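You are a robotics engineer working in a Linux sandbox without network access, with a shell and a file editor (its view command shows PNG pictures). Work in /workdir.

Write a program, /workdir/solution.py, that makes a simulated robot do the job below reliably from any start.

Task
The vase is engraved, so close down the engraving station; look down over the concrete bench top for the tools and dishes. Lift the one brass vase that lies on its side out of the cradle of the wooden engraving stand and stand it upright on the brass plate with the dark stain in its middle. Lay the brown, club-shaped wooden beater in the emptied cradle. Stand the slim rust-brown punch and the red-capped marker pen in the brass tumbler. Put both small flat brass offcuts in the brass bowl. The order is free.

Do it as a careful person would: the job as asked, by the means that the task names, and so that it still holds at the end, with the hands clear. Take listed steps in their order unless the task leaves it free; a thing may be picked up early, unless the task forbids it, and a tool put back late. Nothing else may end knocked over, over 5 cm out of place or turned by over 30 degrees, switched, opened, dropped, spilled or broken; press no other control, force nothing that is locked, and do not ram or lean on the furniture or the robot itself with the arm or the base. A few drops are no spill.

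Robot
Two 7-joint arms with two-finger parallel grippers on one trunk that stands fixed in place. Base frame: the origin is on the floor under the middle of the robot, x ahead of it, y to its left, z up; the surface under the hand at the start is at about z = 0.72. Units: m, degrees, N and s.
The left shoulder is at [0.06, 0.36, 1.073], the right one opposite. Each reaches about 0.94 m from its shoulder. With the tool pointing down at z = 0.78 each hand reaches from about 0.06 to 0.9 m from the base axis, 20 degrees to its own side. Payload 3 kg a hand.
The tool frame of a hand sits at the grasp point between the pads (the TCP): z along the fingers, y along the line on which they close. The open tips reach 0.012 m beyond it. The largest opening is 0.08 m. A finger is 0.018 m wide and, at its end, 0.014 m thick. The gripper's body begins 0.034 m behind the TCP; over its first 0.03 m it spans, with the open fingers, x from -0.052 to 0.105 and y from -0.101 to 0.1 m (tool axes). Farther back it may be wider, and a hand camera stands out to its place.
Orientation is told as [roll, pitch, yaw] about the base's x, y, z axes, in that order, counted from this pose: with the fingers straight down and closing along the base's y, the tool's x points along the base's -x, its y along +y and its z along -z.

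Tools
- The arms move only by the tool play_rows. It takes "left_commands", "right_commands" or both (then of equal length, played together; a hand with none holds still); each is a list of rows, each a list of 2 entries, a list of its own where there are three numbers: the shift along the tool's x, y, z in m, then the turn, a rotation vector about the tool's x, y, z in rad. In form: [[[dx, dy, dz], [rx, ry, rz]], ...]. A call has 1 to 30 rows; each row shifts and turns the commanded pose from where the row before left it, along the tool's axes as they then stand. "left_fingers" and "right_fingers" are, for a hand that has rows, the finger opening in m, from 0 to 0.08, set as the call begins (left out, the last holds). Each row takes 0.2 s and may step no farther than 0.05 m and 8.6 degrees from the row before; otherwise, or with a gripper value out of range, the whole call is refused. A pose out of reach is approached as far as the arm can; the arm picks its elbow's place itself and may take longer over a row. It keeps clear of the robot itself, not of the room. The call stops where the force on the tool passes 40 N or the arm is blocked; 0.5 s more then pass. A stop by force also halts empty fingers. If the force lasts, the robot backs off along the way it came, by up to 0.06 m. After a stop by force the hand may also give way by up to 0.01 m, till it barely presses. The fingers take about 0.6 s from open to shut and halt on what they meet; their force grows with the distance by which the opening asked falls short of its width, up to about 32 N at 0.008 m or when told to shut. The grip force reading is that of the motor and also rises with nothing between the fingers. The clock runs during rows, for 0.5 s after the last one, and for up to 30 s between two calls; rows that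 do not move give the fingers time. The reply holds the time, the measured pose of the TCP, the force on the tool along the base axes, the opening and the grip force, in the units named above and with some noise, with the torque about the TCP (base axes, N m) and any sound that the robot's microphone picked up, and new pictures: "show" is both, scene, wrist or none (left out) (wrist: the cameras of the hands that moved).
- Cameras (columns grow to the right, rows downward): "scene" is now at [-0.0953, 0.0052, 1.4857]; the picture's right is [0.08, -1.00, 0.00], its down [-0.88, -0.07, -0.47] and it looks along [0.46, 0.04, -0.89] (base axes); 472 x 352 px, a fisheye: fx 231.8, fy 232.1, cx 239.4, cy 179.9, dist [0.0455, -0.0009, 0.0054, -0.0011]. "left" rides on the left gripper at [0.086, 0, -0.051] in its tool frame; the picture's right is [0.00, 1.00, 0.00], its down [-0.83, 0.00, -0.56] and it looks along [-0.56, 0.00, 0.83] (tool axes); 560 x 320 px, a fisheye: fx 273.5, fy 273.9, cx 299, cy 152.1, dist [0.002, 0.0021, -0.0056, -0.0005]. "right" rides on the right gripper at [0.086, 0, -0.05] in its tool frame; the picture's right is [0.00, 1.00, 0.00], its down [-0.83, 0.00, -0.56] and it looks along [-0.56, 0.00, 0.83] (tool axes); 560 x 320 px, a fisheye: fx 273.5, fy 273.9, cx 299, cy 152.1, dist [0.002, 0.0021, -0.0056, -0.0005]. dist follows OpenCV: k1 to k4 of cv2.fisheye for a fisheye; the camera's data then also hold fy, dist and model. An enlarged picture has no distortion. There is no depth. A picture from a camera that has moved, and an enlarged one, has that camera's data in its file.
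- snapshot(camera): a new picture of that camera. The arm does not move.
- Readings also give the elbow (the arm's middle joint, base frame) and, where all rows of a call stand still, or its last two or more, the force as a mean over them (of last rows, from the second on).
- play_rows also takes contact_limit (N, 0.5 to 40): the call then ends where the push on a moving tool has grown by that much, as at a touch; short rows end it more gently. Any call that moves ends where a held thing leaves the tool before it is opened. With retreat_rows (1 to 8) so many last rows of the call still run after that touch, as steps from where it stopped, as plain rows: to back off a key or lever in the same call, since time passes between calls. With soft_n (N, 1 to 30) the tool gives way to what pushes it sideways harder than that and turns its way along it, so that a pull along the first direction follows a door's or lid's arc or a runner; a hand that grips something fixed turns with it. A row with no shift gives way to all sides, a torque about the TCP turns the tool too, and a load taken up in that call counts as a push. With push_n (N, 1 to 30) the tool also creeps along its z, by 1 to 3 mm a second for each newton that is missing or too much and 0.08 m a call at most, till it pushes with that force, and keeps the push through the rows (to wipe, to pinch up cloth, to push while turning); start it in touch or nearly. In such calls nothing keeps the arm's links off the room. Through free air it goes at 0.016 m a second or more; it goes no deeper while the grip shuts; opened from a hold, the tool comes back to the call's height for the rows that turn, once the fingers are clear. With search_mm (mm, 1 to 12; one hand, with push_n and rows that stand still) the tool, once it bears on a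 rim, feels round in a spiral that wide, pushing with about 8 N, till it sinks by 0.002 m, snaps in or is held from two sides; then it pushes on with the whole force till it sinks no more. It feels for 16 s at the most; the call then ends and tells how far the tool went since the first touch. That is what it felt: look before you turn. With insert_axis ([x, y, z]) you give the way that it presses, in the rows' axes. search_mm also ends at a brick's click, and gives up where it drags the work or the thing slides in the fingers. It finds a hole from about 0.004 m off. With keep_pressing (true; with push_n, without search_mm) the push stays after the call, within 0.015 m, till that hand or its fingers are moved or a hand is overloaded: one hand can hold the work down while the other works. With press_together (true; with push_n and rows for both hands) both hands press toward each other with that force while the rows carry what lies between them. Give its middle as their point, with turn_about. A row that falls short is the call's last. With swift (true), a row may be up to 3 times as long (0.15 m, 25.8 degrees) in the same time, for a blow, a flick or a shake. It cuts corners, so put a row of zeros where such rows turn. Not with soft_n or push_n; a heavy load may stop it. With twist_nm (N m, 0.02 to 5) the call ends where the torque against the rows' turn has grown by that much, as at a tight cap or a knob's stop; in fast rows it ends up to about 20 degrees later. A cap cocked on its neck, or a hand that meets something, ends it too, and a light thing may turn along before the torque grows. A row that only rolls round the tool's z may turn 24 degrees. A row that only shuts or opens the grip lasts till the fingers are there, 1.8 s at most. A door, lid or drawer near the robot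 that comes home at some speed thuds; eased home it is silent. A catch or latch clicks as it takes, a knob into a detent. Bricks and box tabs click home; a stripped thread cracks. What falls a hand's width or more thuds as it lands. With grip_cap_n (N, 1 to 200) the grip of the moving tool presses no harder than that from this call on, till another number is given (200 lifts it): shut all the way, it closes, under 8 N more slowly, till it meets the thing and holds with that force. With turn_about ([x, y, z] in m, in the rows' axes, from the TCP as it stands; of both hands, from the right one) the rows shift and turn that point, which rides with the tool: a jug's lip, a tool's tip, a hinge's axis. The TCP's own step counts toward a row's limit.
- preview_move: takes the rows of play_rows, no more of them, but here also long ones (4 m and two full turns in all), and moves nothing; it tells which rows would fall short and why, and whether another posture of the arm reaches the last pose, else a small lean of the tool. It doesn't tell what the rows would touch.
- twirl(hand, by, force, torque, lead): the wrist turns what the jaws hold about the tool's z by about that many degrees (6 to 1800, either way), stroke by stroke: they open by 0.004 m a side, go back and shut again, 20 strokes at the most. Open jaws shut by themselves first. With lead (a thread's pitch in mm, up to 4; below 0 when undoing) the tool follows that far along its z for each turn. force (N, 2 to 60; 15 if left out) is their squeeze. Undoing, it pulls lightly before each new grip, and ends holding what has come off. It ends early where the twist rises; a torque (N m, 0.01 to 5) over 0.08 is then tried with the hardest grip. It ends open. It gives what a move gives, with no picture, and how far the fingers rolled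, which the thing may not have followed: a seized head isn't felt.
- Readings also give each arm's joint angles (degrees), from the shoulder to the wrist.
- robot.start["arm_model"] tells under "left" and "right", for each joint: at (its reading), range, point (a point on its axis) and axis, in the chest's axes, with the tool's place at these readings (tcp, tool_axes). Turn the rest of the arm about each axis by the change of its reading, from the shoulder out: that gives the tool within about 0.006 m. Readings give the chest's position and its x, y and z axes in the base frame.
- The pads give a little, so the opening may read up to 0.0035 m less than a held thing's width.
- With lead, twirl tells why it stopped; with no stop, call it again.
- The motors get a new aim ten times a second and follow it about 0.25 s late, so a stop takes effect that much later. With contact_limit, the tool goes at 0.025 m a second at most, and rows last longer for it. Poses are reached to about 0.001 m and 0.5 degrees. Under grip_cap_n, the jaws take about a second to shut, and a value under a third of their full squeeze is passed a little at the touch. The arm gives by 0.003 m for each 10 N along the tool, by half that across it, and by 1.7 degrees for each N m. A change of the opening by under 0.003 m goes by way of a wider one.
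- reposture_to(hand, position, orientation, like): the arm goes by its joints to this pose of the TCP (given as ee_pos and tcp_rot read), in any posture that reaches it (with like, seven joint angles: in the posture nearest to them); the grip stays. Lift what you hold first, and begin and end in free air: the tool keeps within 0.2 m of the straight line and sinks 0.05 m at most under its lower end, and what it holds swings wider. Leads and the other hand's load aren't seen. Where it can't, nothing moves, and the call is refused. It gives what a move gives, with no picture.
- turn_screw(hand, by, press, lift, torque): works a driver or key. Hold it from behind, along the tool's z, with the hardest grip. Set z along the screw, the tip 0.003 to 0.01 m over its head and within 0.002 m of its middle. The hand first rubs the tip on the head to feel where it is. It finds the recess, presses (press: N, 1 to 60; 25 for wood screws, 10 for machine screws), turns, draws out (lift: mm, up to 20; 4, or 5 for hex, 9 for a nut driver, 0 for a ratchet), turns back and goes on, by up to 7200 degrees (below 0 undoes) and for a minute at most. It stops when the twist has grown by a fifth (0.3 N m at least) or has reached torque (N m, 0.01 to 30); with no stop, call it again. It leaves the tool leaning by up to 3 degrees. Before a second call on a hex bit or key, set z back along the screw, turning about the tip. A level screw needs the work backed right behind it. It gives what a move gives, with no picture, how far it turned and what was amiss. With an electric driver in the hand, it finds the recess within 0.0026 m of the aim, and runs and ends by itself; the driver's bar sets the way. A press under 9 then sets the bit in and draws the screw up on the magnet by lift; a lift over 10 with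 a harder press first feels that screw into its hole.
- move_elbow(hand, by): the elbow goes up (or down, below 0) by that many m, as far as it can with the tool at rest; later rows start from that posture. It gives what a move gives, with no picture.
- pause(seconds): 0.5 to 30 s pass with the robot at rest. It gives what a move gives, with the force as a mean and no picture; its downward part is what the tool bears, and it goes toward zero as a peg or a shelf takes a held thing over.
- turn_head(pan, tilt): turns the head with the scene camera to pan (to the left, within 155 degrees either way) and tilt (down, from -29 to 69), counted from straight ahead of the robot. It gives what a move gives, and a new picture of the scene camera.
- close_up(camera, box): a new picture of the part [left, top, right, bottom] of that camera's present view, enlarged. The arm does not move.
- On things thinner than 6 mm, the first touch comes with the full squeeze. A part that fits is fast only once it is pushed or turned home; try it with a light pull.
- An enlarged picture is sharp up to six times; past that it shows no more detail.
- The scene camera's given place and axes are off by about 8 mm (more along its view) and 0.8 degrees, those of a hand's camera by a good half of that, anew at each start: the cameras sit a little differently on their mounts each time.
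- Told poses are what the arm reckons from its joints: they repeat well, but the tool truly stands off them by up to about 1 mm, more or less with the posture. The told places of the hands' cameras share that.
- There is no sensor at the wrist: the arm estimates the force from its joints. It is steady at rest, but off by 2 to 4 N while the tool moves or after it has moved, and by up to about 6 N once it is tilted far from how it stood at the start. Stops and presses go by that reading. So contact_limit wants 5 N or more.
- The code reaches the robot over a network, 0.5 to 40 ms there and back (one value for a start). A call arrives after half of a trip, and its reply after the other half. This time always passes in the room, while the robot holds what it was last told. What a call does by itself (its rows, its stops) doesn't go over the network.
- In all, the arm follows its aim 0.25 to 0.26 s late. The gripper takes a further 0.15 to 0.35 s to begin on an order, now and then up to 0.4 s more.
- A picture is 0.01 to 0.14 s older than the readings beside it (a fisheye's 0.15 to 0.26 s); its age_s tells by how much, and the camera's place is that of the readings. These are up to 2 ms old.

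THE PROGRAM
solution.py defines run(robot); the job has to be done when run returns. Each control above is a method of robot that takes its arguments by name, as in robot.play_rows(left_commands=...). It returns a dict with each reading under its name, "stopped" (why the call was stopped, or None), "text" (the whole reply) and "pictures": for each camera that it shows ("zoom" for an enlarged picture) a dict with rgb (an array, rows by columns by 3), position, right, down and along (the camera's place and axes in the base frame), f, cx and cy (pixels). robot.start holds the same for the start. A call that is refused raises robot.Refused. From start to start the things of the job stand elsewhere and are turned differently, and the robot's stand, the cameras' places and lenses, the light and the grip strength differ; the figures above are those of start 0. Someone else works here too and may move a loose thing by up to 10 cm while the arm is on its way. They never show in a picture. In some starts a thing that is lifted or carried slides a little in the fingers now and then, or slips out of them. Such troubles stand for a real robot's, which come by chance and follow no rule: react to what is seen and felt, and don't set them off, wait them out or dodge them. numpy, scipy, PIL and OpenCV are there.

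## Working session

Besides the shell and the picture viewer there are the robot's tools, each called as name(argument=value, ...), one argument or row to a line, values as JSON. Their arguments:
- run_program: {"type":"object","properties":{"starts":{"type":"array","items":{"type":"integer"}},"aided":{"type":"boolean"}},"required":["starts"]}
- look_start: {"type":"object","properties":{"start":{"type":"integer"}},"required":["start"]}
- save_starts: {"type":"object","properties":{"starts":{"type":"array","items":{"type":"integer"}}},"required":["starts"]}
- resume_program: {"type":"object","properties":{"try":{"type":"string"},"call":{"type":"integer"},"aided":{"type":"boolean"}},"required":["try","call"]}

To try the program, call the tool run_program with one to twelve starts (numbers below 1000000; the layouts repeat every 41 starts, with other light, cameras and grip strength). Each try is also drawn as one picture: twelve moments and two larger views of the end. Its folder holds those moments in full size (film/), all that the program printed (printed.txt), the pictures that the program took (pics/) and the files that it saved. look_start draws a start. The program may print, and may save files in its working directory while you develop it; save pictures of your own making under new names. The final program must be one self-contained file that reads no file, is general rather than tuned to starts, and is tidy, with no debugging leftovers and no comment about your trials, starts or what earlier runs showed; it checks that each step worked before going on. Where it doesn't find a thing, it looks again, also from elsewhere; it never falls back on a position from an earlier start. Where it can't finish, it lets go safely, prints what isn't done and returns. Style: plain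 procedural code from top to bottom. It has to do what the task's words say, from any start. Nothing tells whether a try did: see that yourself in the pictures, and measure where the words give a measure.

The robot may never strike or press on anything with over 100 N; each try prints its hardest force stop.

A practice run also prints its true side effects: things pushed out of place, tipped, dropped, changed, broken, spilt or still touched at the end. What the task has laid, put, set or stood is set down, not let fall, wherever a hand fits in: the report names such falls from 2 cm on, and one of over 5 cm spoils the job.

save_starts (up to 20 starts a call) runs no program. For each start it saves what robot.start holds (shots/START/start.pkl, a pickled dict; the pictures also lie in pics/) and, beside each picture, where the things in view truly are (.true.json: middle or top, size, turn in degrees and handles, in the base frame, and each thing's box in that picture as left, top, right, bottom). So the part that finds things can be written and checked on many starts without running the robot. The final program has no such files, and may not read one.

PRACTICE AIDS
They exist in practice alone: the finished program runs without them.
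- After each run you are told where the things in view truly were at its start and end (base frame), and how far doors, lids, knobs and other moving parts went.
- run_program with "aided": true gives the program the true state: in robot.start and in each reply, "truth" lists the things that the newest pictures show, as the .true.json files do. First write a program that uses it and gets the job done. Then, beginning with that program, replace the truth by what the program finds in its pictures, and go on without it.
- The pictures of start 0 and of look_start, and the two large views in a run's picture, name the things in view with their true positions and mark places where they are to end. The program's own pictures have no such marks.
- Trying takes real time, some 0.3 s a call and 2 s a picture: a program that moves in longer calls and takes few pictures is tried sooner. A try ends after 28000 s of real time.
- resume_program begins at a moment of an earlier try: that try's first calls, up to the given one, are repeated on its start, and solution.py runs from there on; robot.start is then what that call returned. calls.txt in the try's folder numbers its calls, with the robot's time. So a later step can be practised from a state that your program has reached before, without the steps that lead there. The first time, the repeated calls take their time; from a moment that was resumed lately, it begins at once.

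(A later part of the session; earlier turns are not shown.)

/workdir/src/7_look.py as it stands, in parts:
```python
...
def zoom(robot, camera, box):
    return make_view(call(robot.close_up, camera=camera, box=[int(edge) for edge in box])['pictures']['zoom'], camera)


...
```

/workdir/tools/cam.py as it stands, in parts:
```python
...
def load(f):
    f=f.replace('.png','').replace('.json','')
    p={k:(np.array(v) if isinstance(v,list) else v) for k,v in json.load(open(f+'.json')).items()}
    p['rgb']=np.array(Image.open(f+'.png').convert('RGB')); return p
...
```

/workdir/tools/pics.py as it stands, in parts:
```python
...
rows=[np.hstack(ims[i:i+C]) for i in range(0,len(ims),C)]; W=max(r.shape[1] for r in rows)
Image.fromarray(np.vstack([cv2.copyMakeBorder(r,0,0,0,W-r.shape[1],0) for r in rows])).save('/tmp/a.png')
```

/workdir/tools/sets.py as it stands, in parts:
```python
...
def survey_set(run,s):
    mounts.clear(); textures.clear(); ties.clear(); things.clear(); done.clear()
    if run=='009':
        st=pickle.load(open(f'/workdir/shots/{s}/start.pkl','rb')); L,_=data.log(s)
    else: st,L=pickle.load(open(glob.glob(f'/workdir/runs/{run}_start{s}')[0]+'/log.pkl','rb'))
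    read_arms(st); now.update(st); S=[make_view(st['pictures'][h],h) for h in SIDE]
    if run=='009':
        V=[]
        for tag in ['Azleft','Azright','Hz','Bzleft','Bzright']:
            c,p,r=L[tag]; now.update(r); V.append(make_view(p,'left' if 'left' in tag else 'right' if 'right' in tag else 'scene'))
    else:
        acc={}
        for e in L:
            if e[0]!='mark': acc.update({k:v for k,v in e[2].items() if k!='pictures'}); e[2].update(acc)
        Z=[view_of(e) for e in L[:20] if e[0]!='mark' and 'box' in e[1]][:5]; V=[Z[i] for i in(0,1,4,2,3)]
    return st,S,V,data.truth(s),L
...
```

run_program(
  starts=[129,131,143,146,147,156,163,127,128,132,133,134],
  aided=true,
)

```text
start 129: the program ran to its end; ended at 648 s after 344 calls; force stops 0; side effects: none; picture: runs/015_start129/film.png
truly, at the start (base frame, m): unfinished brass vase middle [0.777, 0.211, 1.067], turned -77.0 degrees; tarnished brass plate middle [0.521, -0.041, 0.73], turned -2.0 degrees; wooden beater middle [0.43, 0.39, 0.736], turned 0.0 degrees; stand cradle top [0.777, 0.21, 1.03], turned -77.0 degrees; marker pen middle [0.351, 0.303, 0.729], turned -10.0 degrees; brass tumbler middle [0.407, 0.194, 0.768], turned -167.0 degrees; engraving stand middle [0.782, 0.207, 0.889], turned -90.0 degrees; engraving punch middle [0.291, 0.158, 0.724], turned -91.0 degrees; brass offcut middle [0.233, -0.091, 0.724], turned -102.0 degrees; brass bowl middle [0.324, -0.303, 0.745], turned 173.0 degrees; brass offcut middle [0.359, -0.124, 0.724], turned -116.0 degrees; rail nut middle [0.734, 0.13, 1.019], turned to 0.0 degrees (shut 0.0, open 1440.0)
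truly, at the end (base frame, m): unfinished brass vase middle [0.521, -0.044, 0.875], turned -172.0 degrees; tarnished brass plate middle [0.521, -0.041, 0.73], turned -2.0 degrees; wooden beater middle [0.779, 0.209, 1.06], turned -167.0 degrees; stand cradle top [0.777, 0.21, 1.03], turned -77.0 degrees; marker pen middle [0.361, 0.118, 0.792], turned 108.0 degrees; brass tumbler middle [0.352, 0.137, 0.768], turned -165.0 degrees; engraving stand middle [0.782, 0.207, 0.889], turned -90.0 degrees; brass offcut middle [0.324, -0.303, 0.74], turned 15.0 degrees; brass bowl middle [0.324, -0.303, 0.745], turned 173.0 degrees; brass offcut middle [0.323, -0.303, 0.732], turned -173.0 degrees; finished brass vase middle [0.437, 0.731, 0.878], turned -65.0 degrees
truly, parts that move: rail nut turns from 0 (shut) to 1440 (open) degrees: 0 at the start, 0 to 0 on the way, 0 at the end; washer slides from 0 (shut) to 6 (open) mm: -0 at the start, -0 to -0 on the way, -0 at the end; rail nut turns from 0 (shut) to 1440 (open) degrees: 0 at the start, 0 to 0 on the way, 0 at the end; rail nut turns from 0 (shut) to 1440 (open) degrees: 0 at the start, 0 to 0 on the way, 0 at the end; rail nut turns from 0 (shut) to 1440 (open) degrees: 0 at the start, 0 to 0 on the way, 0 at the end
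10 survey vase:4 crad:3 plat:1 bowl:1 tumb:1 beat:2 pen:1 firs:1 seco:2 punc:2 
10 > first offcut left  1.2 [6, 4, 0, 1] real 200
90 > second offcut left  1.3 [-6, 13, 0, 1] real 313
136 > punch right SPOT 1.5 [14, -19, 0, -1] real 418
156 TRUE MOVE tumbler [-0.041, -0.043, 0.0] 0
157 TRUE MOVE tumbler [-0.014, -0.014, 0.0] 0
157 > punch right  2.5 [-48, 30, 0, 1] real 462
231 > pen left  2.5 [51, -17, 0, 1] real 655
291 goal unseen pen
291 again pen
300 goal unseen pen
300 again pen
308 goal unseen pen
308 again pen
314 goal unseen pen
314 again pen
342 > pen left  0.9 [-54, 16, 0, -1] real 997
378 goal unseen pen
378 again pen
390 goal unseen pen
390 again pen
397 goal unseen pen
397 again pen
405 goal unseen pen
405 hold pen 5->5 dp 0 0.016
405 again pen
433 > pen right  0.9 [-56, 21, 0, 1] real 1298
489 > vase left  5.9 [-43, 25, 0, 1] real 1423
564 > beater left  2.4 [-18, -17, 0, -1] real 1562
648 survey vase:2 crad:3 plat:0 bowl:1 tumb:1 beat:3 pen:2 firs:2 seco:2 punc:3 
648 real 1739 6

start 131: the program ran to its end; ended at 470 s after 247 calls; force stops 0; side effects: none; picture: runs/015_start131/film.png
truly, at the start (base frame, m): unfinished brass vase middle [0.877, 0.211, 1.067], turned -77.0 degrees; tarnished brass plate middle [0.61, -0.168, 0.73], turned 3.0 degrees; wooden beater middle [0.53, 0.39, 0.736], turned 0.0 degrees; stand cradle top [0.877, 0.21, 1.03], turned -77.0 degrees; marker pen middle [0.487, 0.185, 0.729], turned 175.0 degrees; brass tumbler middle [0.492, 0.282, 0.768], turned 119.0 degrees; engraving stand middle [0.882, 0.207, 0.889], turned -90.0 degrees; engraving punch middle [0.391, 0.158, 0.724], turned -91.0 degrees; brass offcut middle [0.563, 0.11, 0.724], turned 34.0 degrees; brass bowl middle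 [0.384, -0.24, 0.745], turned -47.0 degrees; brass offcut middle [0.525, -0.362, 0.724], turned -145.0 degrees
truly, at the end (base frame, m): unfinished brass vase middle [0.604, -0.169, 0.875], turned 40.0 degrees; tarnished brass plate middle [0.61, -0.168, 0.73], turned 3.0 degrees; wooden beater middle [0.873, 0.209, 1.061], turned 13.0 degrees; stand cradle top [0.877, 0.21, 1.03], turned -77.0 degrees; marker pen middle [0.498, 0.262, 0.792], turned -89.0 degrees; brass tumbler middle [0.492, 0.282, 0.768], turned 119.0 degrees; engraving stand middle [0.882, 0.207, 0.889], turned -90.0 degrees; brass offcut middle [0.385, -0.241, 0.728], turned -51.0 degrees; brass bowl middle [0.384, -0.24, 0.745], turned -47.0 degrees; brass offcut middle [0.384, -0.24, 0.736], turned -176.0 degrees
truly, parts that move: washer slides from 0 (shut) to 6 (open) mm: -0 at the start, -0 to -0 on the way, -0 at the end; rail nut turns from 0 (shut) to 1440 (open) degrees: 0 at the start, 0 to 0 on the way, 0 at the end; rail nut turns from 0 (shut) to 1440 (open) degrees: 0 at the start, 0 to 0 on the way, 0 at the end; rail nut turns from 0 (shut) to 1440 (open) degrees: 0 at the start, 0 to 0 on the way, 0 at the end
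10 survey vase:1 crad:1 plat:3 bowl:1 tumb:1 beat:2 pen:1 firs:2 seco:1 punc:2 
10 > first offcut left  1.2 [-5, 14, 0, -1] real 216
88 > second offcut right  1.4 [-5, -5, 0, -1] real 319
133 > punch right  5.3 [-50, 6, 0, 1] real 397
189 > pen right  1.4 [52, -32, 0, -1] real 531
248 > vase left  3.1 [-43, 25, 0, 1] real 674
326 > beater left SPOT 6.1 [44, 6, 0, -1] real 960
400 > beater left  2.7 [-29, 28, 0, 1] real 1128
441 hold beater 1->6 dp 2 0.037
470 survey vase:2 crad:1 plat:3 bowl:1 tumb:1 beat:5 pen:3 firs:1 seco:1 punc:1 
470 real 1392 6

start 143: the program ran to its end; ended at 585 s after 258 calls; force stops 0; side effects: none; picture: runs/015_start143/film.png
truly, at the start (base frame, m): unfinished brass vase middle [0.777, 0.11, 1.067], turned -77.0 degrees; tarnished brass plate middle [0.536, -0.191, 0.73], turned -86.0 degrees; wooden beater middle [0.493, 0.207, 0.736], turned -96.0 degrees; stand cradle top [0.777, 0.11, 1.03], turned -77.0 degrees; marker pen middle [0.277, 0.197, 0.729], turned 59.0 degrees; brass tumbler middle [0.38, 0.177, 0.768], turned -88.0 degrees; engraving stand middle [0.782, 0.107, 0.889], turned -90.0 degrees; engraving punch middle [0.291, 0.057, 0.724], turned -91.0 degrees; brass offcut middle [0.239, -0.152, 0.724], turned 15.0 degrees; brass bowl middle [0.246, -0.296, 0.745], turned 28.0 degrees; brass offcut middle [0.404, -0.333, 0.724], turned -92.0 degrees; rail nut middle [0.734, 0.03, 1.019], turned to 0.0 degrees (shut 0.0, open 1440.0)
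truly, at the end (base frame, m): unfinished brass vase middle [0.541, -0.196, 0.875], turned -120.0 degrees; tarnished brass plate middle [0.536, -0.191, 0.73], turned -86.0 degrees; wooden beater middle [0.78, 0.11, 1.06], turned -167.0 degrees; stand cradle top [0.777, 0.11, 1.03], turned -77.0 degrees; marker pen middle [0.382, 0.169, 0.791], turned 14.0 degrees; brass tumbler middle [0.38, 0.177, 0.768], turned -88.0 degrees; engraving stand middle [0.782, 0.107, 0.889], turned -90.0 degrees; brass offcut middle [0.246, -0.284, 0.735], turned 10.0 degrees; brass bowl middle [0.246, -0.296, 0.745], turned 28.0 degrees; brass offcut middle [0.246, -0.301, 0.733], turned -151.0 degrees; finished brass vase middle [0.437, 0.631, 0.878], turned -65.0 degrees
truly, parts that move: rail nut turns from 0 (shut) to 1440 (open) degrees: 0 at the start, 0 to 0 on the way, 0 at the end; washer slides from 0 (shut) to 6 (open) mm: -0 at the start, -0 to -0 on the way, 0 at the end; rail nut turns from 0 (shut) to 1440 (open) degrees: 0 at the start, 0 to 0 on the way, 0 at the end; rail nut turns from 0 (shut) to 1440 (open) degrees: 0 at the start, 0 to 0 on the way, 0 at the end
9 survey vase:1 crad:1 plat:4 bowl:4 tumb:2 beat:2 pen:3 firs:5 seco:4 punc:3 
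9 > first offcut left  3.1 [-11, -4, 18, 1] real 196
83 in_place first offcut True 9 ([0.245, -0.302, 0.732], 9)
83 > second offcut left  4.2 [-1, -34, 26, -1] real 298
128 > punch right  5.0 [-45, 5, 0, 1] real 377
148 OFF beater:7
194 > pen right  1.0 [-50, 19, 0, -1] real 512
244 hold pen 6->5 dp 5 0.016
261 > vase right  2.1 [-43, 25, 0, 1] real 815
359 > beater left SPOT 10.7 [-93, 20, 0, 1] real 1040
475 hold beater 7->1 dp -3 0.037
492 > beater left  2.4 [15, -20, 0, -1] real 1379
584 survey vase:2 crad:1 plat:4 bowl:4 tumb:2 beat:2 pen:1 firs:9 seco:9 punc:2 
584 real 1579 6

start 146: the program ran to its end; ended at 447 s after 232 calls; force stops 0; side effects: none; picture: runs/015_start146/film.png
truly, at the start (base frame, m): unfinished brass vase middle [0.777, 0.211, 1.067], turned -77.0 degrees; tarnished brass plate middle [0.423, 0.045, 0.73], turned 6.0 degrees; wooden beater middle [0.43, 0.39, 0.736], turned 0.0 degrees; stand cradle top [0.777, 0.21, 1.03], turned -77.0 degrees; marker pen middle [0.336, 0.241, 0.729], turned 103.0 degrees; brass tumbler middle [0.436, 0.25, 0.768], turned -37.0 degrees; engraving stand middle [0.782, 0.207, 0.889], turned -90.0 degrees; engraving punch middle [0.291, 0.158, 0.724], turned -91.0 degrees; brass offcut middle [0.249, 0.019, 0.724], turned -53.0 degrees; brass bowl middle [0.298, -0.314, 0.745], turned 152.0 degrees; brass offcut middle [0.455, -0.243, 0.724], turned -48.0 degrees; rail nut middle [0.734, 0.13, 1.019], turned to 0.0 degrees (shut 0.0, open 1440.0)
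truly, at the end (base frame, m): unfinished brass vase middle [0.422, 0.045, 0.875], turned -160.0 degrees; tarnished brass plate middle [0.423, 0.045, 0.73], turned 6.0 degrees; wooden beater middle [0.765, 0.206, 1.062], turned 13.0 degrees; marker pen middle [0.435, 0.238, 0.791], turned 22.0 degrees; brass tumbler middle [0.436, 0.25, 0.768], turned -37.0 degrees; engraving stand middle [0.782, 0.207, 0.889], turned -90.0 degrees; brass offcut middle [0.296, -0.315, 0.739], turned -7.0 degrees; brass bowl middle [0.298, -0.314, 0.745], turned 152.0 degrees; finished brass vase middle [0.437, 0.731, 0.878], turned -65.0 degrees
truly, parts that move: rail nut turns from 0 (shut) to 1440 (open) degrees: 0 at the start, 0 to 0 on the way, 0 at the end; washer slides from 0 (shut) to 6 (open) mm: -0 at the start, -0 to -0 on the way, -0 at the end; rail nut turns from 0 (shut) to 1440 (open) degrees: 0 at the start, 0 to 0 on the way, 0 at the end; rail nut turns from 0 (shut) to 1440 (open) degrees: 0 at the start, 0 to 0 on the way, 0 at the end
10 survey vase:5 crad:4 plat:2 bowl:1 tumb:3 beat:5 pen:4 firs:1 seco:1 punc:4 
10 > first offcut left  1.5 [-5, 8, 0, 1] real 136
79 > second offcut left  1.7 [1, 11, 0, 1] real 255
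87 OFF punch:8
118 OFF punch:8
131 > punch right  2.6 [-49, 23, 0, -1] real 368
148 > punch right  4.7 [-49, 6, 0, 1] real 419
212 > pen right  3.3 [54, -7, 0, 1] real 552
227 OFF plate:14
264 OFF plate:9
286 > vase left  2.2 [-43, 25, 0, 1] real 770
308 OFF plate:9
344 hold vase 6->2 dp -3 0.031
358 > beater right  5.1 [-62, 28, 0, 1] real 1022
447 survey vase:1 crad:4 plat:1 bowl:0 tumb:1 beat:0 pen:1 firs:2 seco:3 punc:3 
447 real 1313 6

start 147: the program did not end by itself; ended at 273 s after 146 calls; force stops 0; side effects: none; picture: runs/015_start147/film.png
truly, at the start (base frame, m): unfinished brass vase middle [0.827, 0.061, 1.067], turned -77.0 degrees; tarnished brass plate middle [0.501, -0.257, 0.73], turned -103.0 degrees; wooden beater middle [0.667, 0.331, 0.736], turned -95.0 degrees; stand cradle top [0.827, 0.06, 1.03], turned -77.0 degrees; marker pen middle [0.501, 0.087, 0.729], turned 57.0 degrees; brass tumbler middle [0.381, 0.146, 0.768], turned 90.0 degrees; engraving stand middle [0.832, 0.057, 0.889], turned -90.0 degrees; engraving punch middle [0.341, 0.008, 0.724], turned -91.0 degrees; brass offcut middle [0.278, -0.158, 0.724], turned 174.0 degrees; brass bowl middle [0.301, -0.35, 0.745], turned 79.0 degrees; brass offcut middle [0.32, -0.492, 0.724], turned 97.0 degrees; rail nut middle [0.784, -0.02, 1.019], turned to 0.0 degrees (shut 0.0, open 1440.0)
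truly, at the end (base frame, m): unfinished brass vase middle [0.827, 0.061, 1.067], turned -77.0 degrees; tarnished brass plate middle [0.501, -0.257, 0.73], turned -103.0 degrees; wooden beater middle [0.667, 0.331, 0.736], turned -95.0 degrees; marker pen middle [0.388, 0.136, 0.791], turned -113.0 degrees; brass tumbler middle [0.381, 0.146, 0.768], turned 91.0 degrees; engraving stand middle [0.832, 0.057, 0.889], turned -90.0 degrees; engraving punch middle [0.372, 0.161, 0.779], turned -74.0 degrees; brass offcut middle [0.295, -0.354, 0.738], turned -158.0 degrees; brass bowl middle [0.301, -0.35, 0.745], turned 79.0 degrees; brass offcut middle [0.304, -0.351, 0.731], turned 173.0 degrees; crumpled grey film middle [0.309, 0.349, 0.726], its own corners [[0.265, 0.426, 0.72], [0.271, 0.267, 0.724], [0.362, 0.294, 0.722], [0.341, 0.41, 0.731]], 100% lying open; rubber slipper middle [0.477, 0.42, 0.746], turned -72.0 degrees; finished brass vase middle [0.487, 0.581, 0.878], turned -65.0 degrees; finished brass vase middle [0.612, 0.581, 0.878], turned -40.0 degrees
truly, parts that move: rail nut turns from 0 (shut) to 1440 (open) degrees: 0 at the start, 0 to 0 on the way, 0 at the end
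9 survey vase:2 crad:2 plat:1 bowl:2 tumb:0 beat:3 pen:1 firs:1 seco:1 punc:1 
9 > first offcut right  6.0 [-8, 34, 0, 1] real 195
79 > second offcut left  1.9 [5, -9, 0, -1] real 287
139 > punch right  4.5 [-44, 6, 0, 1] real 407
202 > pen left  1.4 [-56, 34, 0, 1] real 535

start 156: the program ran to its end; ended at 441 s after 231 calls; force stops 0; side effects: none; picture: runs/015_start156/film.png
truly, at the start (base frame, m): unfinished brass vase middle [0.827, 0.16, 1.067], turned -77.0 degrees; tarnished brass plate middle [0.571, -0.133, 0.73], turned -97.0 degrees; wooden beater middle [0.545, 0.284, 0.736], turned 95.0 degrees; stand cradle top [0.827, 0.16, 1.03], turned -77.0 degrees; marker pen middle [0.3, 0.265, 0.729], turned 78.0 degrees; brass tumbler middle [0.382, 0.248, 0.768], turned 7.0 degrees; engraving stand middle [0.832, 0.157, 0.889], turned -90.0 degrees; engraving punch middle [0.341, 0.107, 0.724], turned -91.0 degrees; brass offcut middle [0.289, -0.228, 0.724], turned 147.0 degrees; brass bowl middle [0.374, -0.436, 0.745], turned -101.0 degrees; brass offcut middle [0.398, -0.225, 0.724], turned 128.0 degrees; rail nut middle [0.784, 0.08, 1.019], turned to 0.0 degrees (shut 0.0, open 1440.0)
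truly, at the end (base frame, m): unfinished brass vase middle [0.571, -0.133, 0.875], turned 160.0 degrees; tarnished brass plate middle [0.571, -0.133, 0.73], turned -97.0 degrees; wooden beater middle [0.83, 0.16, 1.06], turned -166.0 degrees; stand cradle top [0.827, 0.16, 1.03], turned -77.0 degrees; marker pen middle [0.389, 0.243, 0.791], turned 12.0 degrees; brass tumbler middle [0.381, 0.251, 0.768], turned 16.0 degrees; engraving stand middle [0.832, 0.157, 0.889], turned -90.0 degrees; engraving punch middle [0.37, 0.265, 0.779], turned -59.0 degrees; brass offcut middle [0.38, -0.438, 0.738], turned -70.0 degrees; brass bowl middle [0.374, -0.436, 0.745], turned -101.0 degrees; brass offcut middle [0.371, -0.436, 0.731], turned -175.0 degrees; finished brass vase middle [0.487, 0.681, 0.878], turned -65.0 degrees
truly, parts that move: rail nut turns from 0 (shut) to 1440 (open) degrees: 0 at the start, 0 to 0 on the way, 0 at the end; washer slides from 0 (shut) to 6 (open) mm: -0 at the start, -0 to -0 on the way, -0 at the end; rail nut turns from 0 (shut) to 1440 (open) degrees: 0 at the start, 0 to 0 on the way, 0 at the end; rail nut turns from 0 (shut) to 1440 (open) degrees: 0 at the start, 0 to 0 on the way, 0 at the end
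10 survey vase:1 crad:1 plat:2 bowl:1 tumb:2 beat:1 pen:3 firs:1 seco:1 punc:2 
10 > first offcut right  2.5 [1, 11, 0, -1] real 215
82 > second offcut left  3.6 [-2, 8, 0, 1] real 309
120 TARGET MOVE second offcut [0.062, -0.049, 0.0]
137 > punch right  4.1 [-44, 7, 0, 1] real 402
209 > pen right  1.8 [-56, 21, 0, -1] real 554
278 > vase left  4.3 [-43, 25, 0, 1] real 839
336 hold vase 7->1 dp -3 0.032
349 > beater left  3.9 [42, -27, 0, -1] real 980
441 survey vase:1 crad:1 plat:2 bowl:1 tumb:1 beat:2 pen:2 firs:4 seco:6 punc:3 
441 real 1289 6

start 163: the program ran to its end; ended at 507 s after 253 calls; force stops 0; side effects: none; picture: runs/015_start163/film.png
truly, at the start (base frame, m): unfinished brass vase middle [0.777, 0.41, 1.067], turned -77.0 degrees; tarnished brass plate middle [0.474, 0.099, 0.73], turned 9.0 degrees; wooden beater middle [0.352, 0.551, 0.736], turned 175.0 degrees; stand cradle top [0.777, 0.41, 1.03], turned -77.0 degrees; marker pen middle [0.395, 0.32, 0.729], turned 156.0 degrees; brass tumbler middle [0.422, 0.443, 0.768], turned -43.0 degrees; engraving stand middle [0.782, 0.407, 0.889], turned -90.0 degrees; engraving punch middle [0.291, 0.357, 0.724], turned -91.0 degrees; brass offcut middle [0.221, 0.136, 0.724], turned -161.0 degrees; brass bowl middle [0.243, -0.114, 0.745], turned -169.0 degrees; brass offcut middle [0.345, -0.131, 0.724], turned 86.0 degrees; rail nut middle [0.734, 0.33, 1.019], turned to 0.0 degrees (shut 0.0, open 1440.0)
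truly, at the end (base frame, m): unfinished brass vase middle [0.475, 0.097, 0.875], turned -151.0 degrees; tarnished brass plate middle [0.474, 0.099, 0.73], turned 9.0 degrees; wooden beater middle [0.777, 0.409, 1.061], turned -167.0 degrees; stand cradle top [0.777, 0.41, 1.03], turned -77.0 degrees; marker pen middle [0.42, 0.464, 0.792], turned -75.0 degrees; brass tumbler middle [0.422, 0.443, 0.768], turned -43.0 degrees; engraving stand middle [0.782, 0.407, 0.889], turned -90.0 degrees; brass offcut middle [0.241, -0.116, 0.741], turned 75.0 degrees; brass bowl middle [0.243, -0.113, 0.745], turned -170.0 degrees
truly, parts that move: rail nut turns from 0 (shut) to 1440 (open) degrees: 0 at the start, 0 to 0 on the way, 0 at the end; rail nut turns from 0 (shut) to 1440 (open) degrees: 0 at the start, 0 to 0 on the way, 0 at the end; washer slides from 0 (shut) to 6 (open) mm: -0 at the start, -0 to -0 on the way, -0 at the end; rail nut turns from 0 (shut) to 1440 (open) degrees: 0 at the start, 0 to 0 on the way, 0 at the end
11 survey vase:2 crad:2 plat:2 bowl:2 tumb:1 beat:2 pen:2 firs:1 seco:2 punc:0 
11 > first offcut left  3.7 [-11, 33, 26, 1] real 144
88 > second offcut right  2.0 [4, 4, 0, 1] real 287
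103 OFF punch:12
128 OFF punch:12
140 > punch right SPOT 2.7 [3, 13, 0, -1] real 395
160 OFF beater:7
160 > punch right SPOT 3.6 [15, -17, 0, 1] real 449
217 > punch left  3.7 [-50, 40, 0, 1] real 556
292 > pen left  3.8 [-47, 7, 0, -1] real 885
366 > vase left  2.8 [-43, 25, 0, 1] real 1028
423 > beater left  3.2 [5, -23, 0, -1] real 1205
507 in_place beater True 11 ([0.777, 0.409, 1.061], 8)
507 survey vase:1 crad:2 plat:1 bowl:2 tumb:1 beat:11 pen:2 firs:1 seco:4 punc:1 
507 real 1477 6

start 127: the program ran to its end; ended at 456 s after 248 calls; force stops 0; side effects: none; picture: runs/015_start127/film.png
truly, at the start (base frame, m): unfinished brass vase middle [0.777, 0.211, 1.067], turned -77.0 degrees; tarnished brass plate middle [0.47, -0.02, 0.73], turned -90.0 degrees; wooden beater middle [0.459, 0.43, 0.736], turned -6.0 degrees; stand cradle top [0.777, 0.21, 1.03], turned -77.0 degrees; marker pen middle [0.215, 0.136, 0.729], turned -96.0 degrees; brass tumbler middle [0.335, 0.289, 0.768], turned 3.0 degrees; engraving stand middle [0.782, 0.207, 0.889], turned -90.0 degrees; engraving punch middle [0.291, 0.158, 0.724], turned -91.0 degrees; brass offcut middle [0.284, 0.034, 0.724], turned 123.0 degrees; brass bowl middle [0.258, -0.247, 0.745], turned -134.0 degrees; brass offcut middle [0.345, -0.402, 0.724], turned -150.0 degrees; rail nut middle [0.734, 0.13, 1.019], turned to 0.0 degrees (shut 0.0, open 1440.0)
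truly, at the end (base frame, m): unfinished brass vase middle [0.464, -0.017, 0.875], turned 46.0 degrees; tarnished brass plate middle [0.47, -0.02, 0.73], turned -90.0 degrees; wooden beater middle [0.783, 0.211, 1.059], turned -167.0 degrees; stand cradle top [0.777, 0.21, 1.03], turned -77.0 degrees; marker pen middle [0.343, 0.281, 0.791], turned 29.0 degrees; brass tumbler middle [0.335, 0.291, 0.768], turned 9.0 degrees; engraving stand middle [0.782, 0.207, 0.889], turned -90.0 degrees; brass offcut middle [0.259, -0.247, 0.74], turned 17.0 degrees; brass bowl middle [0.258, -0.247, 0.745], turned -134.0 degrees; brass offcut middle [0.257, -0.247, 0.732], turned 176.0 degrees; finished brass vase middle [0.437, 0.731, 0.878], turned -65.0 degrees
truly, parts that move: rail nut turns from 0 (shut) to 1440 (open) degrees: 0 at the start, 0 to 0 on the way, 0 at the end; washer slides from 0 (shut) to 6 (open) mm: -0 at the start, -0 to -0 on the way, 0 at the end; rail nut turns from 0 (shut) to 1440 (open) degrees: 0 at the start, 0 to 0 on the way, 0 at the end; rail nut turns from 0 (shut) to 1440 (open) degrees: 0 at the start, 0 to 0 on the way, 0 at the end
10 survey vase:2 crad:2 plat:1 bowl:1 tumb:1 beat:1 pen:1 firs:1 seco:1 punc:2 
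10 > first offcut right SPOT 1.9 [1, -34, 0, -1] real 196
76 > first offcut left  1.0 [-1, -1, 0, -1] real 279
125 > second offcut left  0.9 [-1, 13, 0, 1] real 363
170 > punch right  6.4 [-45, 5, 0, 1] real 446
225 hold punch 7->2 dp -6 0.009
245 > pen right  1.6 [-51, 15, 0, -1] real 659
312 > vase left  4.3 [-43, 25, 0, 1] real 892
378 > beater left  2.5 [-11, -20, 0, -1] real 1051
440 in_place beater True 8 ([0.783, 0.211, 1.059], 8)
456 survey vase:1 crad:2 plat:1 bowl:0 tumb:0 beat:1 pen:1 firs:2 seco:1 punc:2 
456 real 1335 6

start 128: the program ran to its end; ended at 665 s after 315 calls; force stops 0; side effects: none; picture: runs/015_start128/film.png
truly, at the start (base frame, m): unfinished brass vase middle [0.777, 0.11, 1.067], turned -77.0 degrees; tarnished brass plate middle [0.47, -0.12, 0.73], turned -90.0 degrees; wooden beater middle [0.444, 0.317, 0.736], turned -162.0 degrees; stand cradle top [0.777, 0.11, 1.03], turned -77.0 degrees; marker pen middle [0.238, 0.246, 0.729], turned -89.0 degrees; brass tumbler middle [0.411, 0.07, 0.768], turned 162.0 degrees; engraving stand middle [0.782, 0.107, 0.889], turned -90.0 degrees; engraving punch middle [0.291, 0.057, 0.724], turned -91.0 degrees; brass offcut middle [0.216, -0.062, 0.724], turned -55.0 degrees; brass bowl middle [0.322, -0.41, 0.745], turned -72.0 degrees; brass offcut middle [0.394, -0.276, 0.724], turned -30.0 degrees; rail nut middle [0.734, 0.03, 1.019], turned to 0.0 degrees (shut 0.0, open 1440.0)
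truly, at the end (base frame, m): unfinished brass vase middle [0.471, -0.118, 0.875], turned -103.0 degrees; tarnished brass plate middle [0.47, -0.12, 0.73], turned -90.0 degrees; wooden beater middle [0.754, 0.109, 1.064], turned -168.0 degrees; stand cradle top [0.777, 0.11, 1.03], turned -77.0 degrees; marker pen middle [0.408, 0.051, 0.791], turned -9.0 degrees; brass tumbler middle [0.411, 0.067, 0.768], turned 163.0 degrees; engraving stand middle [0.782, 0.107, 0.889], turned -90.0 degrees; engraving punch middle [0.408, 0.086, 0.78], turned -85.0 degrees; brass offcut middle [0.323, -0.41, 0.739], turned 114.0 degrees; brass bowl middle [0.322, -0.41, 0.745], turned -72.0 degrees; brass offcut middle [0.32, -0.408, 0.731], turned -25.0 degrees; finished brass vase middle [0.437, 0.631, 0.878], turned -65.0 degrees
truly, parts that move: rail nut turns from 0 (shut) to 1440 (open) degrees: 0 at the start, 0 to 0 on the way, 0 at the end; washer slides from 0 (shut) to 6 (open) mm: -0 at the start, -0 to -0 on the way, -0 at the end; rail nut turns from 0 (shut) to 1440 (open) degrees: 0 at the start, 0 to 0 on the way, 0 at the end; rail nut turns from 0 (shut) to 1440 (open) degrees: 0 at the start, 0 to 0 on the way, 0 at the end
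9 survey vase:1 crad:1 plat:2 bowl:3 tumb:2 beat:3 pen:1 firs:3 seco:2 punc:1 
9 > first offcut right  4.0 [-11, 33, 26, 1] real 136
76 > second offcut left  3.1 [-1, 8, 0, -1] real 254
128 > punch right  2.5 [-50, 41, 0, 1] real 352
192 > pen right  1.2 [54, -20, 0, 1] real 483
232 goal unseen pen
232 hold pen 3->6 dp -9 0.019
232 again pen
250 goal unseen pen
250 hold pen 7->2 dp 10 0.019
250 again pen
269 goal unseen pen
269 hold pen 2->7 dp -9 0.019
269 again pen
271 goal unseen pen
271 hold pen 7->7 dp 11 0.019
271 again pen
295 REFUSED it found no way there; nothing moved
300 hold pen 7->2 dp -2 0.019
322 > pen right  1.2 [-54, 18, 0, -1] real 987
349 TARGET MOVE pen [0.071, -0.055, 0.001]
360 !! the pen is not in the fingers
379 survey vase:5 crad:1 plat:2 bowl:3 tumb:1 beat:2 pen:3 firs:2 seco:2 punc:2 
379 > pen left  1.2 [54, -19, 0, 1] real 1131
464 goal unseen pen
464 hold pen 2->9 dp 3 0.017
464 again pen
476 hold pen 8->7 dp -0 0.017
497 in_place pen True 12 ([0.408, 0.051, 0.791], 90)
497 > vase right  2.2 [-43, 25, 0, 1] real 1452
581 > beater right  2.8 [5, -26, 0, -1] real 1619
665 survey vase:2 crad:1 plat:2 bowl:3 tumb:5 beat:2 pen:12 firs:3 seco:3 punc:6 
665 real 1784 6

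start 132: the program did not end by itself; ended at 330 s after 158 calls; force stops 0; side effects: marker is still touched; picture: runs/015_start132/film.png
truly, at the start (base frame, m): unfinished brass vase middle [0.777, 0.31, 1.067], turned -77.0 degrees; tarnished brass plate middle [0.47, 0.08, 0.73], turned -90.0 degrees; wooden beater middle [0.43, 0.49, 0.736], turned 0.0 degrees; stand cradle top [0.777, 0.31, 1.03], turned -77.0 degrees; marker pen middle [0.325, 0.221, 0.729], turned -86.0 degrees; brass tumbler middle [0.318, 0.375, 0.768], turned 82.0 degrees; engraving stand middle [0.782, 0.307, 0.889], turned -90.0 degrees; engraving punch middle [0.291, 0.257, 0.724], turned -91.0 degrees; brass offcut middle [0.226, -0.032, 0.724], turned 6.0 degrees; brass bowl middle [0.366, -0.116, 0.745], turned -11.0 degrees; brass offcut middle [0.273, -0.236, 0.724], turned -178.0 degrees; rail nut middle [0.734, 0.23, 1.019], turned to 0.0 degrees (shut 0.0, open 1440.0)
truly, at the end (base frame, m): unfinished brass vase middle [0.777, 0.31, 1.067], turned -77.0 degrees; tarnished brass plate middle [0.47, 0.08, 0.73], turned -90.0 degrees; wooden beater middle [0.43, 0.49, 0.736], turned 0.0 degrees; marker pen middle [0.328, 0.356, 0.933], turned -72.0 degrees; brass tumbler middle [0.318, 0.375, 0.768], turned 82.0 degrees; engraving stand middle [0.782, 0.307, 0.889], turned -90.0 degrees; engraving punch middle [0.309, 0.391, 0.78], turned -53.0 degrees; brass offcut middle [0.368, -0.122, 0.74], turned -47.0 degrees; brass bowl middle [0.366, -0.116, 0.745], turned -11.0 degrees; brass offcut middle [0.365, -0.116, 0.732], turned 158.0 degrees; crumpled grey film middle [0.26, 0.598, 0.726], its own corners [[0.216, 0.676, 0.72], [0.221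, 0.517, 0.724], [0.312, 0.544, 0.722], [0.291, 0.66, 0.731]], 100% lying open; rubber slipper middle [0.427, 0.67, 0.746], turned -72.0 degrees
truly, parts that move: rail nut turns from 0 (shut) to 1440 (open) degrees: 0 at the start, 0 to 0 on the way, 0 at the end; washer slides from 0 (shut) to 6 (open) mm: -0 at the start, -0 to -0 on the way, -0 at the end; rail nut turns from 0 (shut) to 1440 (open) degrees: 0 at the start, 0 to 0 on the way, 0 at the end; rail nut turns from 0 (shut) to 1440 (open) degrees: 0 at the start, 0 to 0 on the way, 0 at the end
10 survey vase:2 crad:2 plat:1 bowl:1 tumb:1 beat:1 pen:1 firs:1 seco:2 punc:1 
10 > first offcut left  0.8 [1, 8, 0, -1] real 144
88 > second offcut left  0.9 [3, -12, 0, -1] real 303
137 > punch right SPOT 5.9 [-49, -20, 0, 1] real 426
190 hold punch 6->4 dp -6 0.009
208 > punch right  2.1 [-47, 15, 0, 1] real 543
274 > pen right  1.1 [51, -24, 0, -1] real 735

start 133: the program ran to its end; ended at 539 s after 282 calls; force stops 0; side effects: none; picture: runs/015_start133/film.png
truly, at the start (base frame, m): unfinished brass vase middle [0.777, 0.211, 1.067], turned -77.0 degrees; tarnished brass plate middle [0.47, -0.02, 0.73], turned -90.0 degrees; wooden beater middle [0.485, 0.417, 0.736], turned -14.0 degrees; stand cradle top [0.777, 0.21, 1.03], turned -77.0 degrees; marker pen middle [0.376, 0.16, 0.729], turned 145.0 degrees; brass tumbler middle [0.412, 0.28, 0.768], turned -153.0 degrees; engraving stand middle [0.782, 0.207, 0.889], turned -90.0 degrees; engraving punch middle [0.291, 0.158, 0.724], turned -91.0 degrees; brass offcut middle [0.274, -0.111, 0.724], turned 2.0 degrees; brass bowl middle [0.37, -0.336, 0.745], turned -5.0 degrees; brass offcut middle [0.443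, -0.161, 0.724], turned -45.0 degrees; rail nut middle [0.734, 0.13, 1.019], turned to 0.0 degrees (shut 0.0, open 1440.0)
truly, at the end (base frame, m): unfinished brass vase middle [0.467, -0.023, 0.875], turned 49.0 degrees; tarnished brass plate middle [0.47, -0.02, 0.73], turned -90.0 degrees; wooden beater middle [0.771, 0.208, 1.061], turned 13.0 degrees; stand cradle top [0.777, 0.21, 1.03], turned -77.0 degrees; marker pen middle [0.408, 0.299, 0.792], turned -87.0 degrees; brass tumbler middle [0.411, 0.277, 0.768], turned -146.0 degrees; engraving stand middle [0.782, 0.207, 0.889], turned -90.0 degrees; brass offcut middle [0.371, -0.334, 0.74], turned 34.0 degrees; brass bowl middle [0.37, -0.336, 0.745], turned -5.0 degrees; finished brass vase middle [0.437, 0.731, 0.878], turned -65.0 degrees
truly, parts that move: rail nut turns from 0 (shut) to 1440 (open) degrees: 0 at the start, 0 to 0 on the way, 0 at the end; washer slides from 0 (shut) to 6 (open) mm: -0 at the start, -0 to -0 on the way, -0 at the end; rail nut turns from 0 (shut) to 1440 (open) degrees: 0 at the start, 0 to 0 on the way, 0 at the end; rail nut turns from 0 (shut) to 1440 (open) degrees: 0 at the start, 0 to 0 on the way, 0 at the end
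10 survey vase:3 crad:3 plat:2 bowl:2 tumb:2 beat:2 pen:2 firs:1 seco:3 punc:2 
10 > first offcut left  1.3 [-3, 14, 0, 1] real 189
86 > second offcut left  1.3 [-4, -10, 0, 1] real 287
135 > punch right SPOT 1.6 [-9, -16, 0, -1] real 394
156 !! the punch is not where it was
180 survey vase:4 crad:3 plat:1 bowl:2 tumb:1 beat:2 pen:1 firs:2 seco:4 punc:1 
180 > punch right SPOT 1.1 [15, -12, 0, -1] real 615
269 > punch left  1.8 [-48, 15, 0, 1] real 858
324 > pen right  2.2 [-52, 16, 0, 1] real 960
388 > vase left  3.9 [-43, 25, 0, 1] real 1154
458 > beater left  4.1 [13, 11, 0, -1] real 1347
539 survey vase:2 crad:3 plat:2 bowl:2 tumb:1 beat:2 pen:1 firs:2 seco:4 punc:2 
539 real 1532 6

start 134: the program ran to its end; ended at 438 s after 226 calls; force stops 0; side effects: none; picture: runs/015_start134/film.png
truly, at the start (base frame, m): unfinished brass vase middle [0.827, 0.261, 1.067], turned -77.0 degrees; tarnished brass plate middle [0.486, -0.045, 0.73], turned -173.0 degrees; wooden beater middle [0.48, 0.44, 0.736], turned 0.0 degrees; stand cradle top [0.827, 0.26, 1.03], turned -77.0 degrees; marker pen middle [0.347, 0.35, 0.729], turned 140.0 degrees; brass tumbler middle [0.451, 0.2, 0.768], turned -170.0 degrees; engraving stand middle [0.832, 0.257, 0.889], turned -90.0 degrees; engraving punch middle [0.341, 0.208, 0.724], turned -91.0 degrees; brass offcut middle [0.294, 0.142, 0.724], turned 19.0 degrees; brass bowl middle [0.31, -0.261, 0.745], turned 83.0 degrees; brass offcut middle [0.428, -0.259, 0.724], turned -12.0 degrees; rail nut middle [0.784, 0.18, 1.019], turned to 0.0 degrees (shut 0.0, open 1440.0)
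truly, at the end (base frame, m): unfinished brass vase middle [0.483, -0.047, 0.875], turned 28.0 degrees; tarnished brass plate middle [0.486, -0.045, 0.73], turned -173.0 degrees; wooden beater middle [0.824, 0.258, 1.061], turned 13.0 degrees; stand cradle top [0.827, 0.26, 1.03], turned -77.0 degrees; marker pen middle [0.452, 0.179, 0.792], turned 95.0 degrees; brass tumbler middle [0.451, 0.2, 0.768], turned -170.0 degrees; engraving stand middle [0.832, 0.257, 0.889], turned -90.0 degrees; brass offcut middle [0.313, -0.263, 0.739], turned -14.0 degrees; brass bowl middle [0.31, -0.261, 0.745], turned 83.0 degrees
truly, parts that move: rail nut turns from 0 (shut) to 1440 (open) degrees: 0 at the start, 0 to 0 on the way, -0 at the end; washer slides from 0 (shut) to 6 (open) mm: -0 at the start, -0 to -0 on the way, -0 at the end; rail nut turns from 0 (shut) to 1440 (open) degrees: 0 at the start, 0 to 0 on the way, -0 at the end; rail nut turns from 0 (shut) to 1440 (open) degrees: 0 at the start, 0 to 0 on the way, 0 at the end
10 survey vase:1 crad:0 plat:1 bowl:0 tumb:2 beat:3 pen:3 firs:1 seco:3 punc:3 
10 > first offcut left  1.0 [1, 9, 0, 1] real 192
89 > second offcut left  2.9 [7, -21, 0, -1] real 303
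137 > punch right  1.9 [-49, 27, 0, 1] real 395
207 > pen right  3.7 [-44, 13, 0, 1] real 553
285 > vase left  3.2 [-43, 25, 0, 1] real 829
350 > beater left  3.3 [-9, 28, 0, 1] real 958
438 survey vase:0 crad:0 plat:1 bowl:1 tumb:1 beat:1 pen:1 firs:3 seco:4 punc:1 
438 real 1272 6
```

```bash
cd /workdir; free -m; nproc; sed -n 1,60p /tmp/top.txt | cut -c1-100; ls runs/015_start147 runs/015_start132; tail -5 runs/015_start147/calls.txt | cut -c1-200;  tail -5 runs/015_start132/calls.txt | cut -c1-200; dmesg 2>/dev/null | tail; cat /sys/fs/cgroup/memory.max /sys/fs/cgroup/memory.events /sys/fs/cgroup/cpu.max 2>/dev/null
```

```text
               total        used        free      shared  buff/cache   available
Mem:            3984         361        3179          13         671        3623
Swap:              0           0           0
2
  PID USER      PR  NI    VIRT    RES    SHR S  %CPU  %MEM     TIME+ COMMAND
 4132 agent     20   0    8484   5548   3292 R   4.9   0.1   0:00.01 top
    1 root      10 -10   65172  13320  10132 S   0.0   0.3   0:45.65 process_a+
    2 root      20   0       0      0      0 S   0.0   0.0   0:00.00 kthreadd
    3 root      20   0       0      0      0 S   0.0   0.0   0:00.00 pool_work+
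    4 root       0 -20       0      0      0 I   0.0   0.0   0:00.00 kworker/R+
    5 root       0 -20       0      0      0 I   0.0   0.0   0:00.00 kworker/R+
    6 root       0 -20       0      0      0 I   0.0   0.0   0:00.00 kworker/R+

  PID USER      PR  NI    VIRT    RES    SHR S  %CPU  %MEM     TIME+ COMMAND
 4144 agent     20   0  651292 231256  61792 R  49.5   5.7   0:13.63 python3.13
 4156 agent     20   0  648244 228512  62096 R  49.5   5.6   0:12.39 python3.13
 4160 agent     20   0  653932 234172  62004 R  49.5   5.7   0:11.52 python3.13
 4168 agent     20   0  975832 523464  60660 R  49.5  12.8   0:09.56 python3.13
    1 root      10 -10   69876  16876  10132 S   0.0   0.4   0:46.10 process_a+
    2 root      20   0       0      0      0 S   0.0   0.0   0:00.00 kthreadd
    3 root      20   0       0      0      0 S   0.0   0.0   0:00.00 pool_work+

  PID USER      PR  NI    VIRT    RES    SHR S  %CPU  %MEM     TIME+ COMMAND
 4168 agent     20   0  687996 268464  62308 R  33.7   6.6   0:31.98 python3.13
 4191 agent     20   0  798736 375404  60884 R  33.7   9.2   0:07.58 python3.13
 4194 agent     20   0  751956 330208  60692 R  33.7   8.1   0:07.74 python3.13
 4144 agent     20   0  717296 297620  62144 R  19.3   7.3   0:34.16 python3.13
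 4156 agent     20   0  716416 297068  62480 R  19.3   7.3   0:33.31 python3.13
 4160 agent     20   0  691388 272012  62388 R  19.3   6.7   0:31.93 python3.13
 4206 agent     20   0  645168 223764  61048 R  19.3   5.5   0:06.94 python3.13

  PID USER      PR  NI    VIRT    RES    SHR S  %CPU  %MEM     TIME+ COMMAND
 4191 agent     20   0  689372 262640  55084 R  22.2   6.4   0:20.10 python3.13
 4194 agent     20   0  689036 262020  54816 R  22.2   6.4   0:21.25 python3.13
 4206 agent     20   0  689032 262496  55228 R  22.2   6.4   0:21.51 python3.13
 4232 agent     20   0 1045584 559580  53540 R  22.2  13.7   0:10.13 python3.13
 4240 agent     20   0  648244 219764  53640 R  22.2   5.4   0:11.34 python3.13
 4241 agent     20   0  975828 514056  53320 R  22.2  12.6   0:10.09 python3.13
 4210 agent     20   0  689036 262312  55104 R  17.8   6.4   0:21.05 python3.13

  PID USER      PR  NI    VIRT    RES    SHR S  %CPU  %MEM     TIME+ COMMAND
 4206 agent     20   0  685348 258880  55296 R  30.5   6.3   0:32.45 python3.13
 4210 agent     20   0  680056 247024  55172 R  26.2   6.1   0:31.93 python3.13
 4241 agent     20   0  689032 262248  55104 R  26.2   6.4   0:21.13 python3.13
 4168 agent     20   0  657180 230772  55884 R  17.4   5.7   0:45.61 python3.13
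 4191 agent     20   0  671228 244564  55152 R  17.4   6.0   0:30.90 python3.13
 4194 agent     20   0  685352 258404  54884 R  17.4   6.3   0:33.80 python3.13
 4247 agent     20   0  689036 262760  55500 R  17.4   6.4   0:23.57 python3.13

  PID USER      PR  NI    VIRT    RES    SHR S  %CPU  %MEM     TIME+ COMMAND
 4206 agent     20   0  661320 236036  56432 R  26.9   5.8   0:39.81 python3.13
 4247 agent     20   0  756960 331584  56392 R  26.9   8.1   0:38.96 python3.13
 4160 agent     20   0  670548 244536  56036 R  22.4   6.0   0:49.85 python3.13
 4168 agent     20   0  634336 208104  55884 R  22.4   5.1   0:50.81 python3.13
 4191 agent     20   0  680016 254276  56060 R  22.4   6.2   0:40.45 python3.13
 4232 agent     20   0  756960 331248  56128 R  22.4   8.1   0:37.82 python3.13
 4240 agent     20   0  785044 347056  56048 R  22.4   8.5   0:38.13 python3.13

  PID USER      PR  NI    VIRT    RES    SHR S  %CPU  %MEM     TIME+ COMMAND
 4232 agent     20   0  700380 274160  56232 R  87.9   6.7   0:41.75 python3.13
 4160 agent     20   0  691156 265352  56036 R  78.1   6.5   0:58.20 python3.13
 4247 agent     20   0  657180 231340  56496 S  14.7   5.7   0:45.63 python3.13
    1 root      10 -10   80300  24852  10132 S   0.0   0.6   0:48.19 process_a+
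    2 root      20   0       0      0      0 S   0.0   0.0   0:00.00 kthreadd
runs/015_start132:
calls.txt
film
film.png
pics
printed.txt
solution.py

runs/015_start147:
calls.txt
film
film.png
pics
printed.txt
solution.py
142 271.7 s play_rows
143 272.7 s pause
144 272.7 s close_up
145 272.7 s snapshot
146 272.8 s close_up
154 329.4 s reposture_to
155 330.4 s pause
156 330.4 s close_up
157 330.4 s close_up
158 330.4 s snapshot
```

```bash
cd /workdir
cat > tools/pics2.py <<'E'
"""pics2.py rundir t0 t1 [size] [cols]: montage of logged pictures between robot times"""
import pickle,sys,numpy as np,cv2
from PIL import Image
st,L=pickle.load(open('/workdir/runs/'+sys.argv[1]+'/log.pkl','rb')); ims=[]; cur=None; t0,t1=map(float,sys.argv[2:4]); S=int(sys.argv[4]) if len(sys.argv)>4 else 400; C=int(sys.argv[5]) if len(sys.argv)>5 else 3
t=0
for i,e in enumerate(L):
    if e[0]=='mark': cur=e[1]; continue
    t=e[2].get('t',t)
    if t0<=t<=t1:
        for p in (e[2].get('pictures') or {}).values():
            im=p['rgb']; f=S/im.shape[0]
            im=cv2.resize(im,None,fx=f,fy=f,interpolation=cv2.INTER_AREA if f<1 else cv2.INTER_CUBIC)
            cv2.putText(im,'%.0f %s %s'%(t,e[1].get('camera',''),' '.join(str(x) for x in cur[:2])),(4,16),0,.5,(255,255,0),1); ims.append(im)
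rows=[np.hstack(ims[i:i+C]) for i in range(0,len(ims),C)]; W=max(r.shape[1] for r in rows)
Image.fromarray(np.vstack([cv2.copyMakeBorder(r,0,0,0,W-r.shape[1],0) for r in rows])).save('/tmp/a.png')
E
python3 tools/pics2.py 015_start129 285 301; cp /tmp/a.png /tmp/b.png; python3 tools/pics2.py 015_start128 228 252
```

```text
(no output)
```

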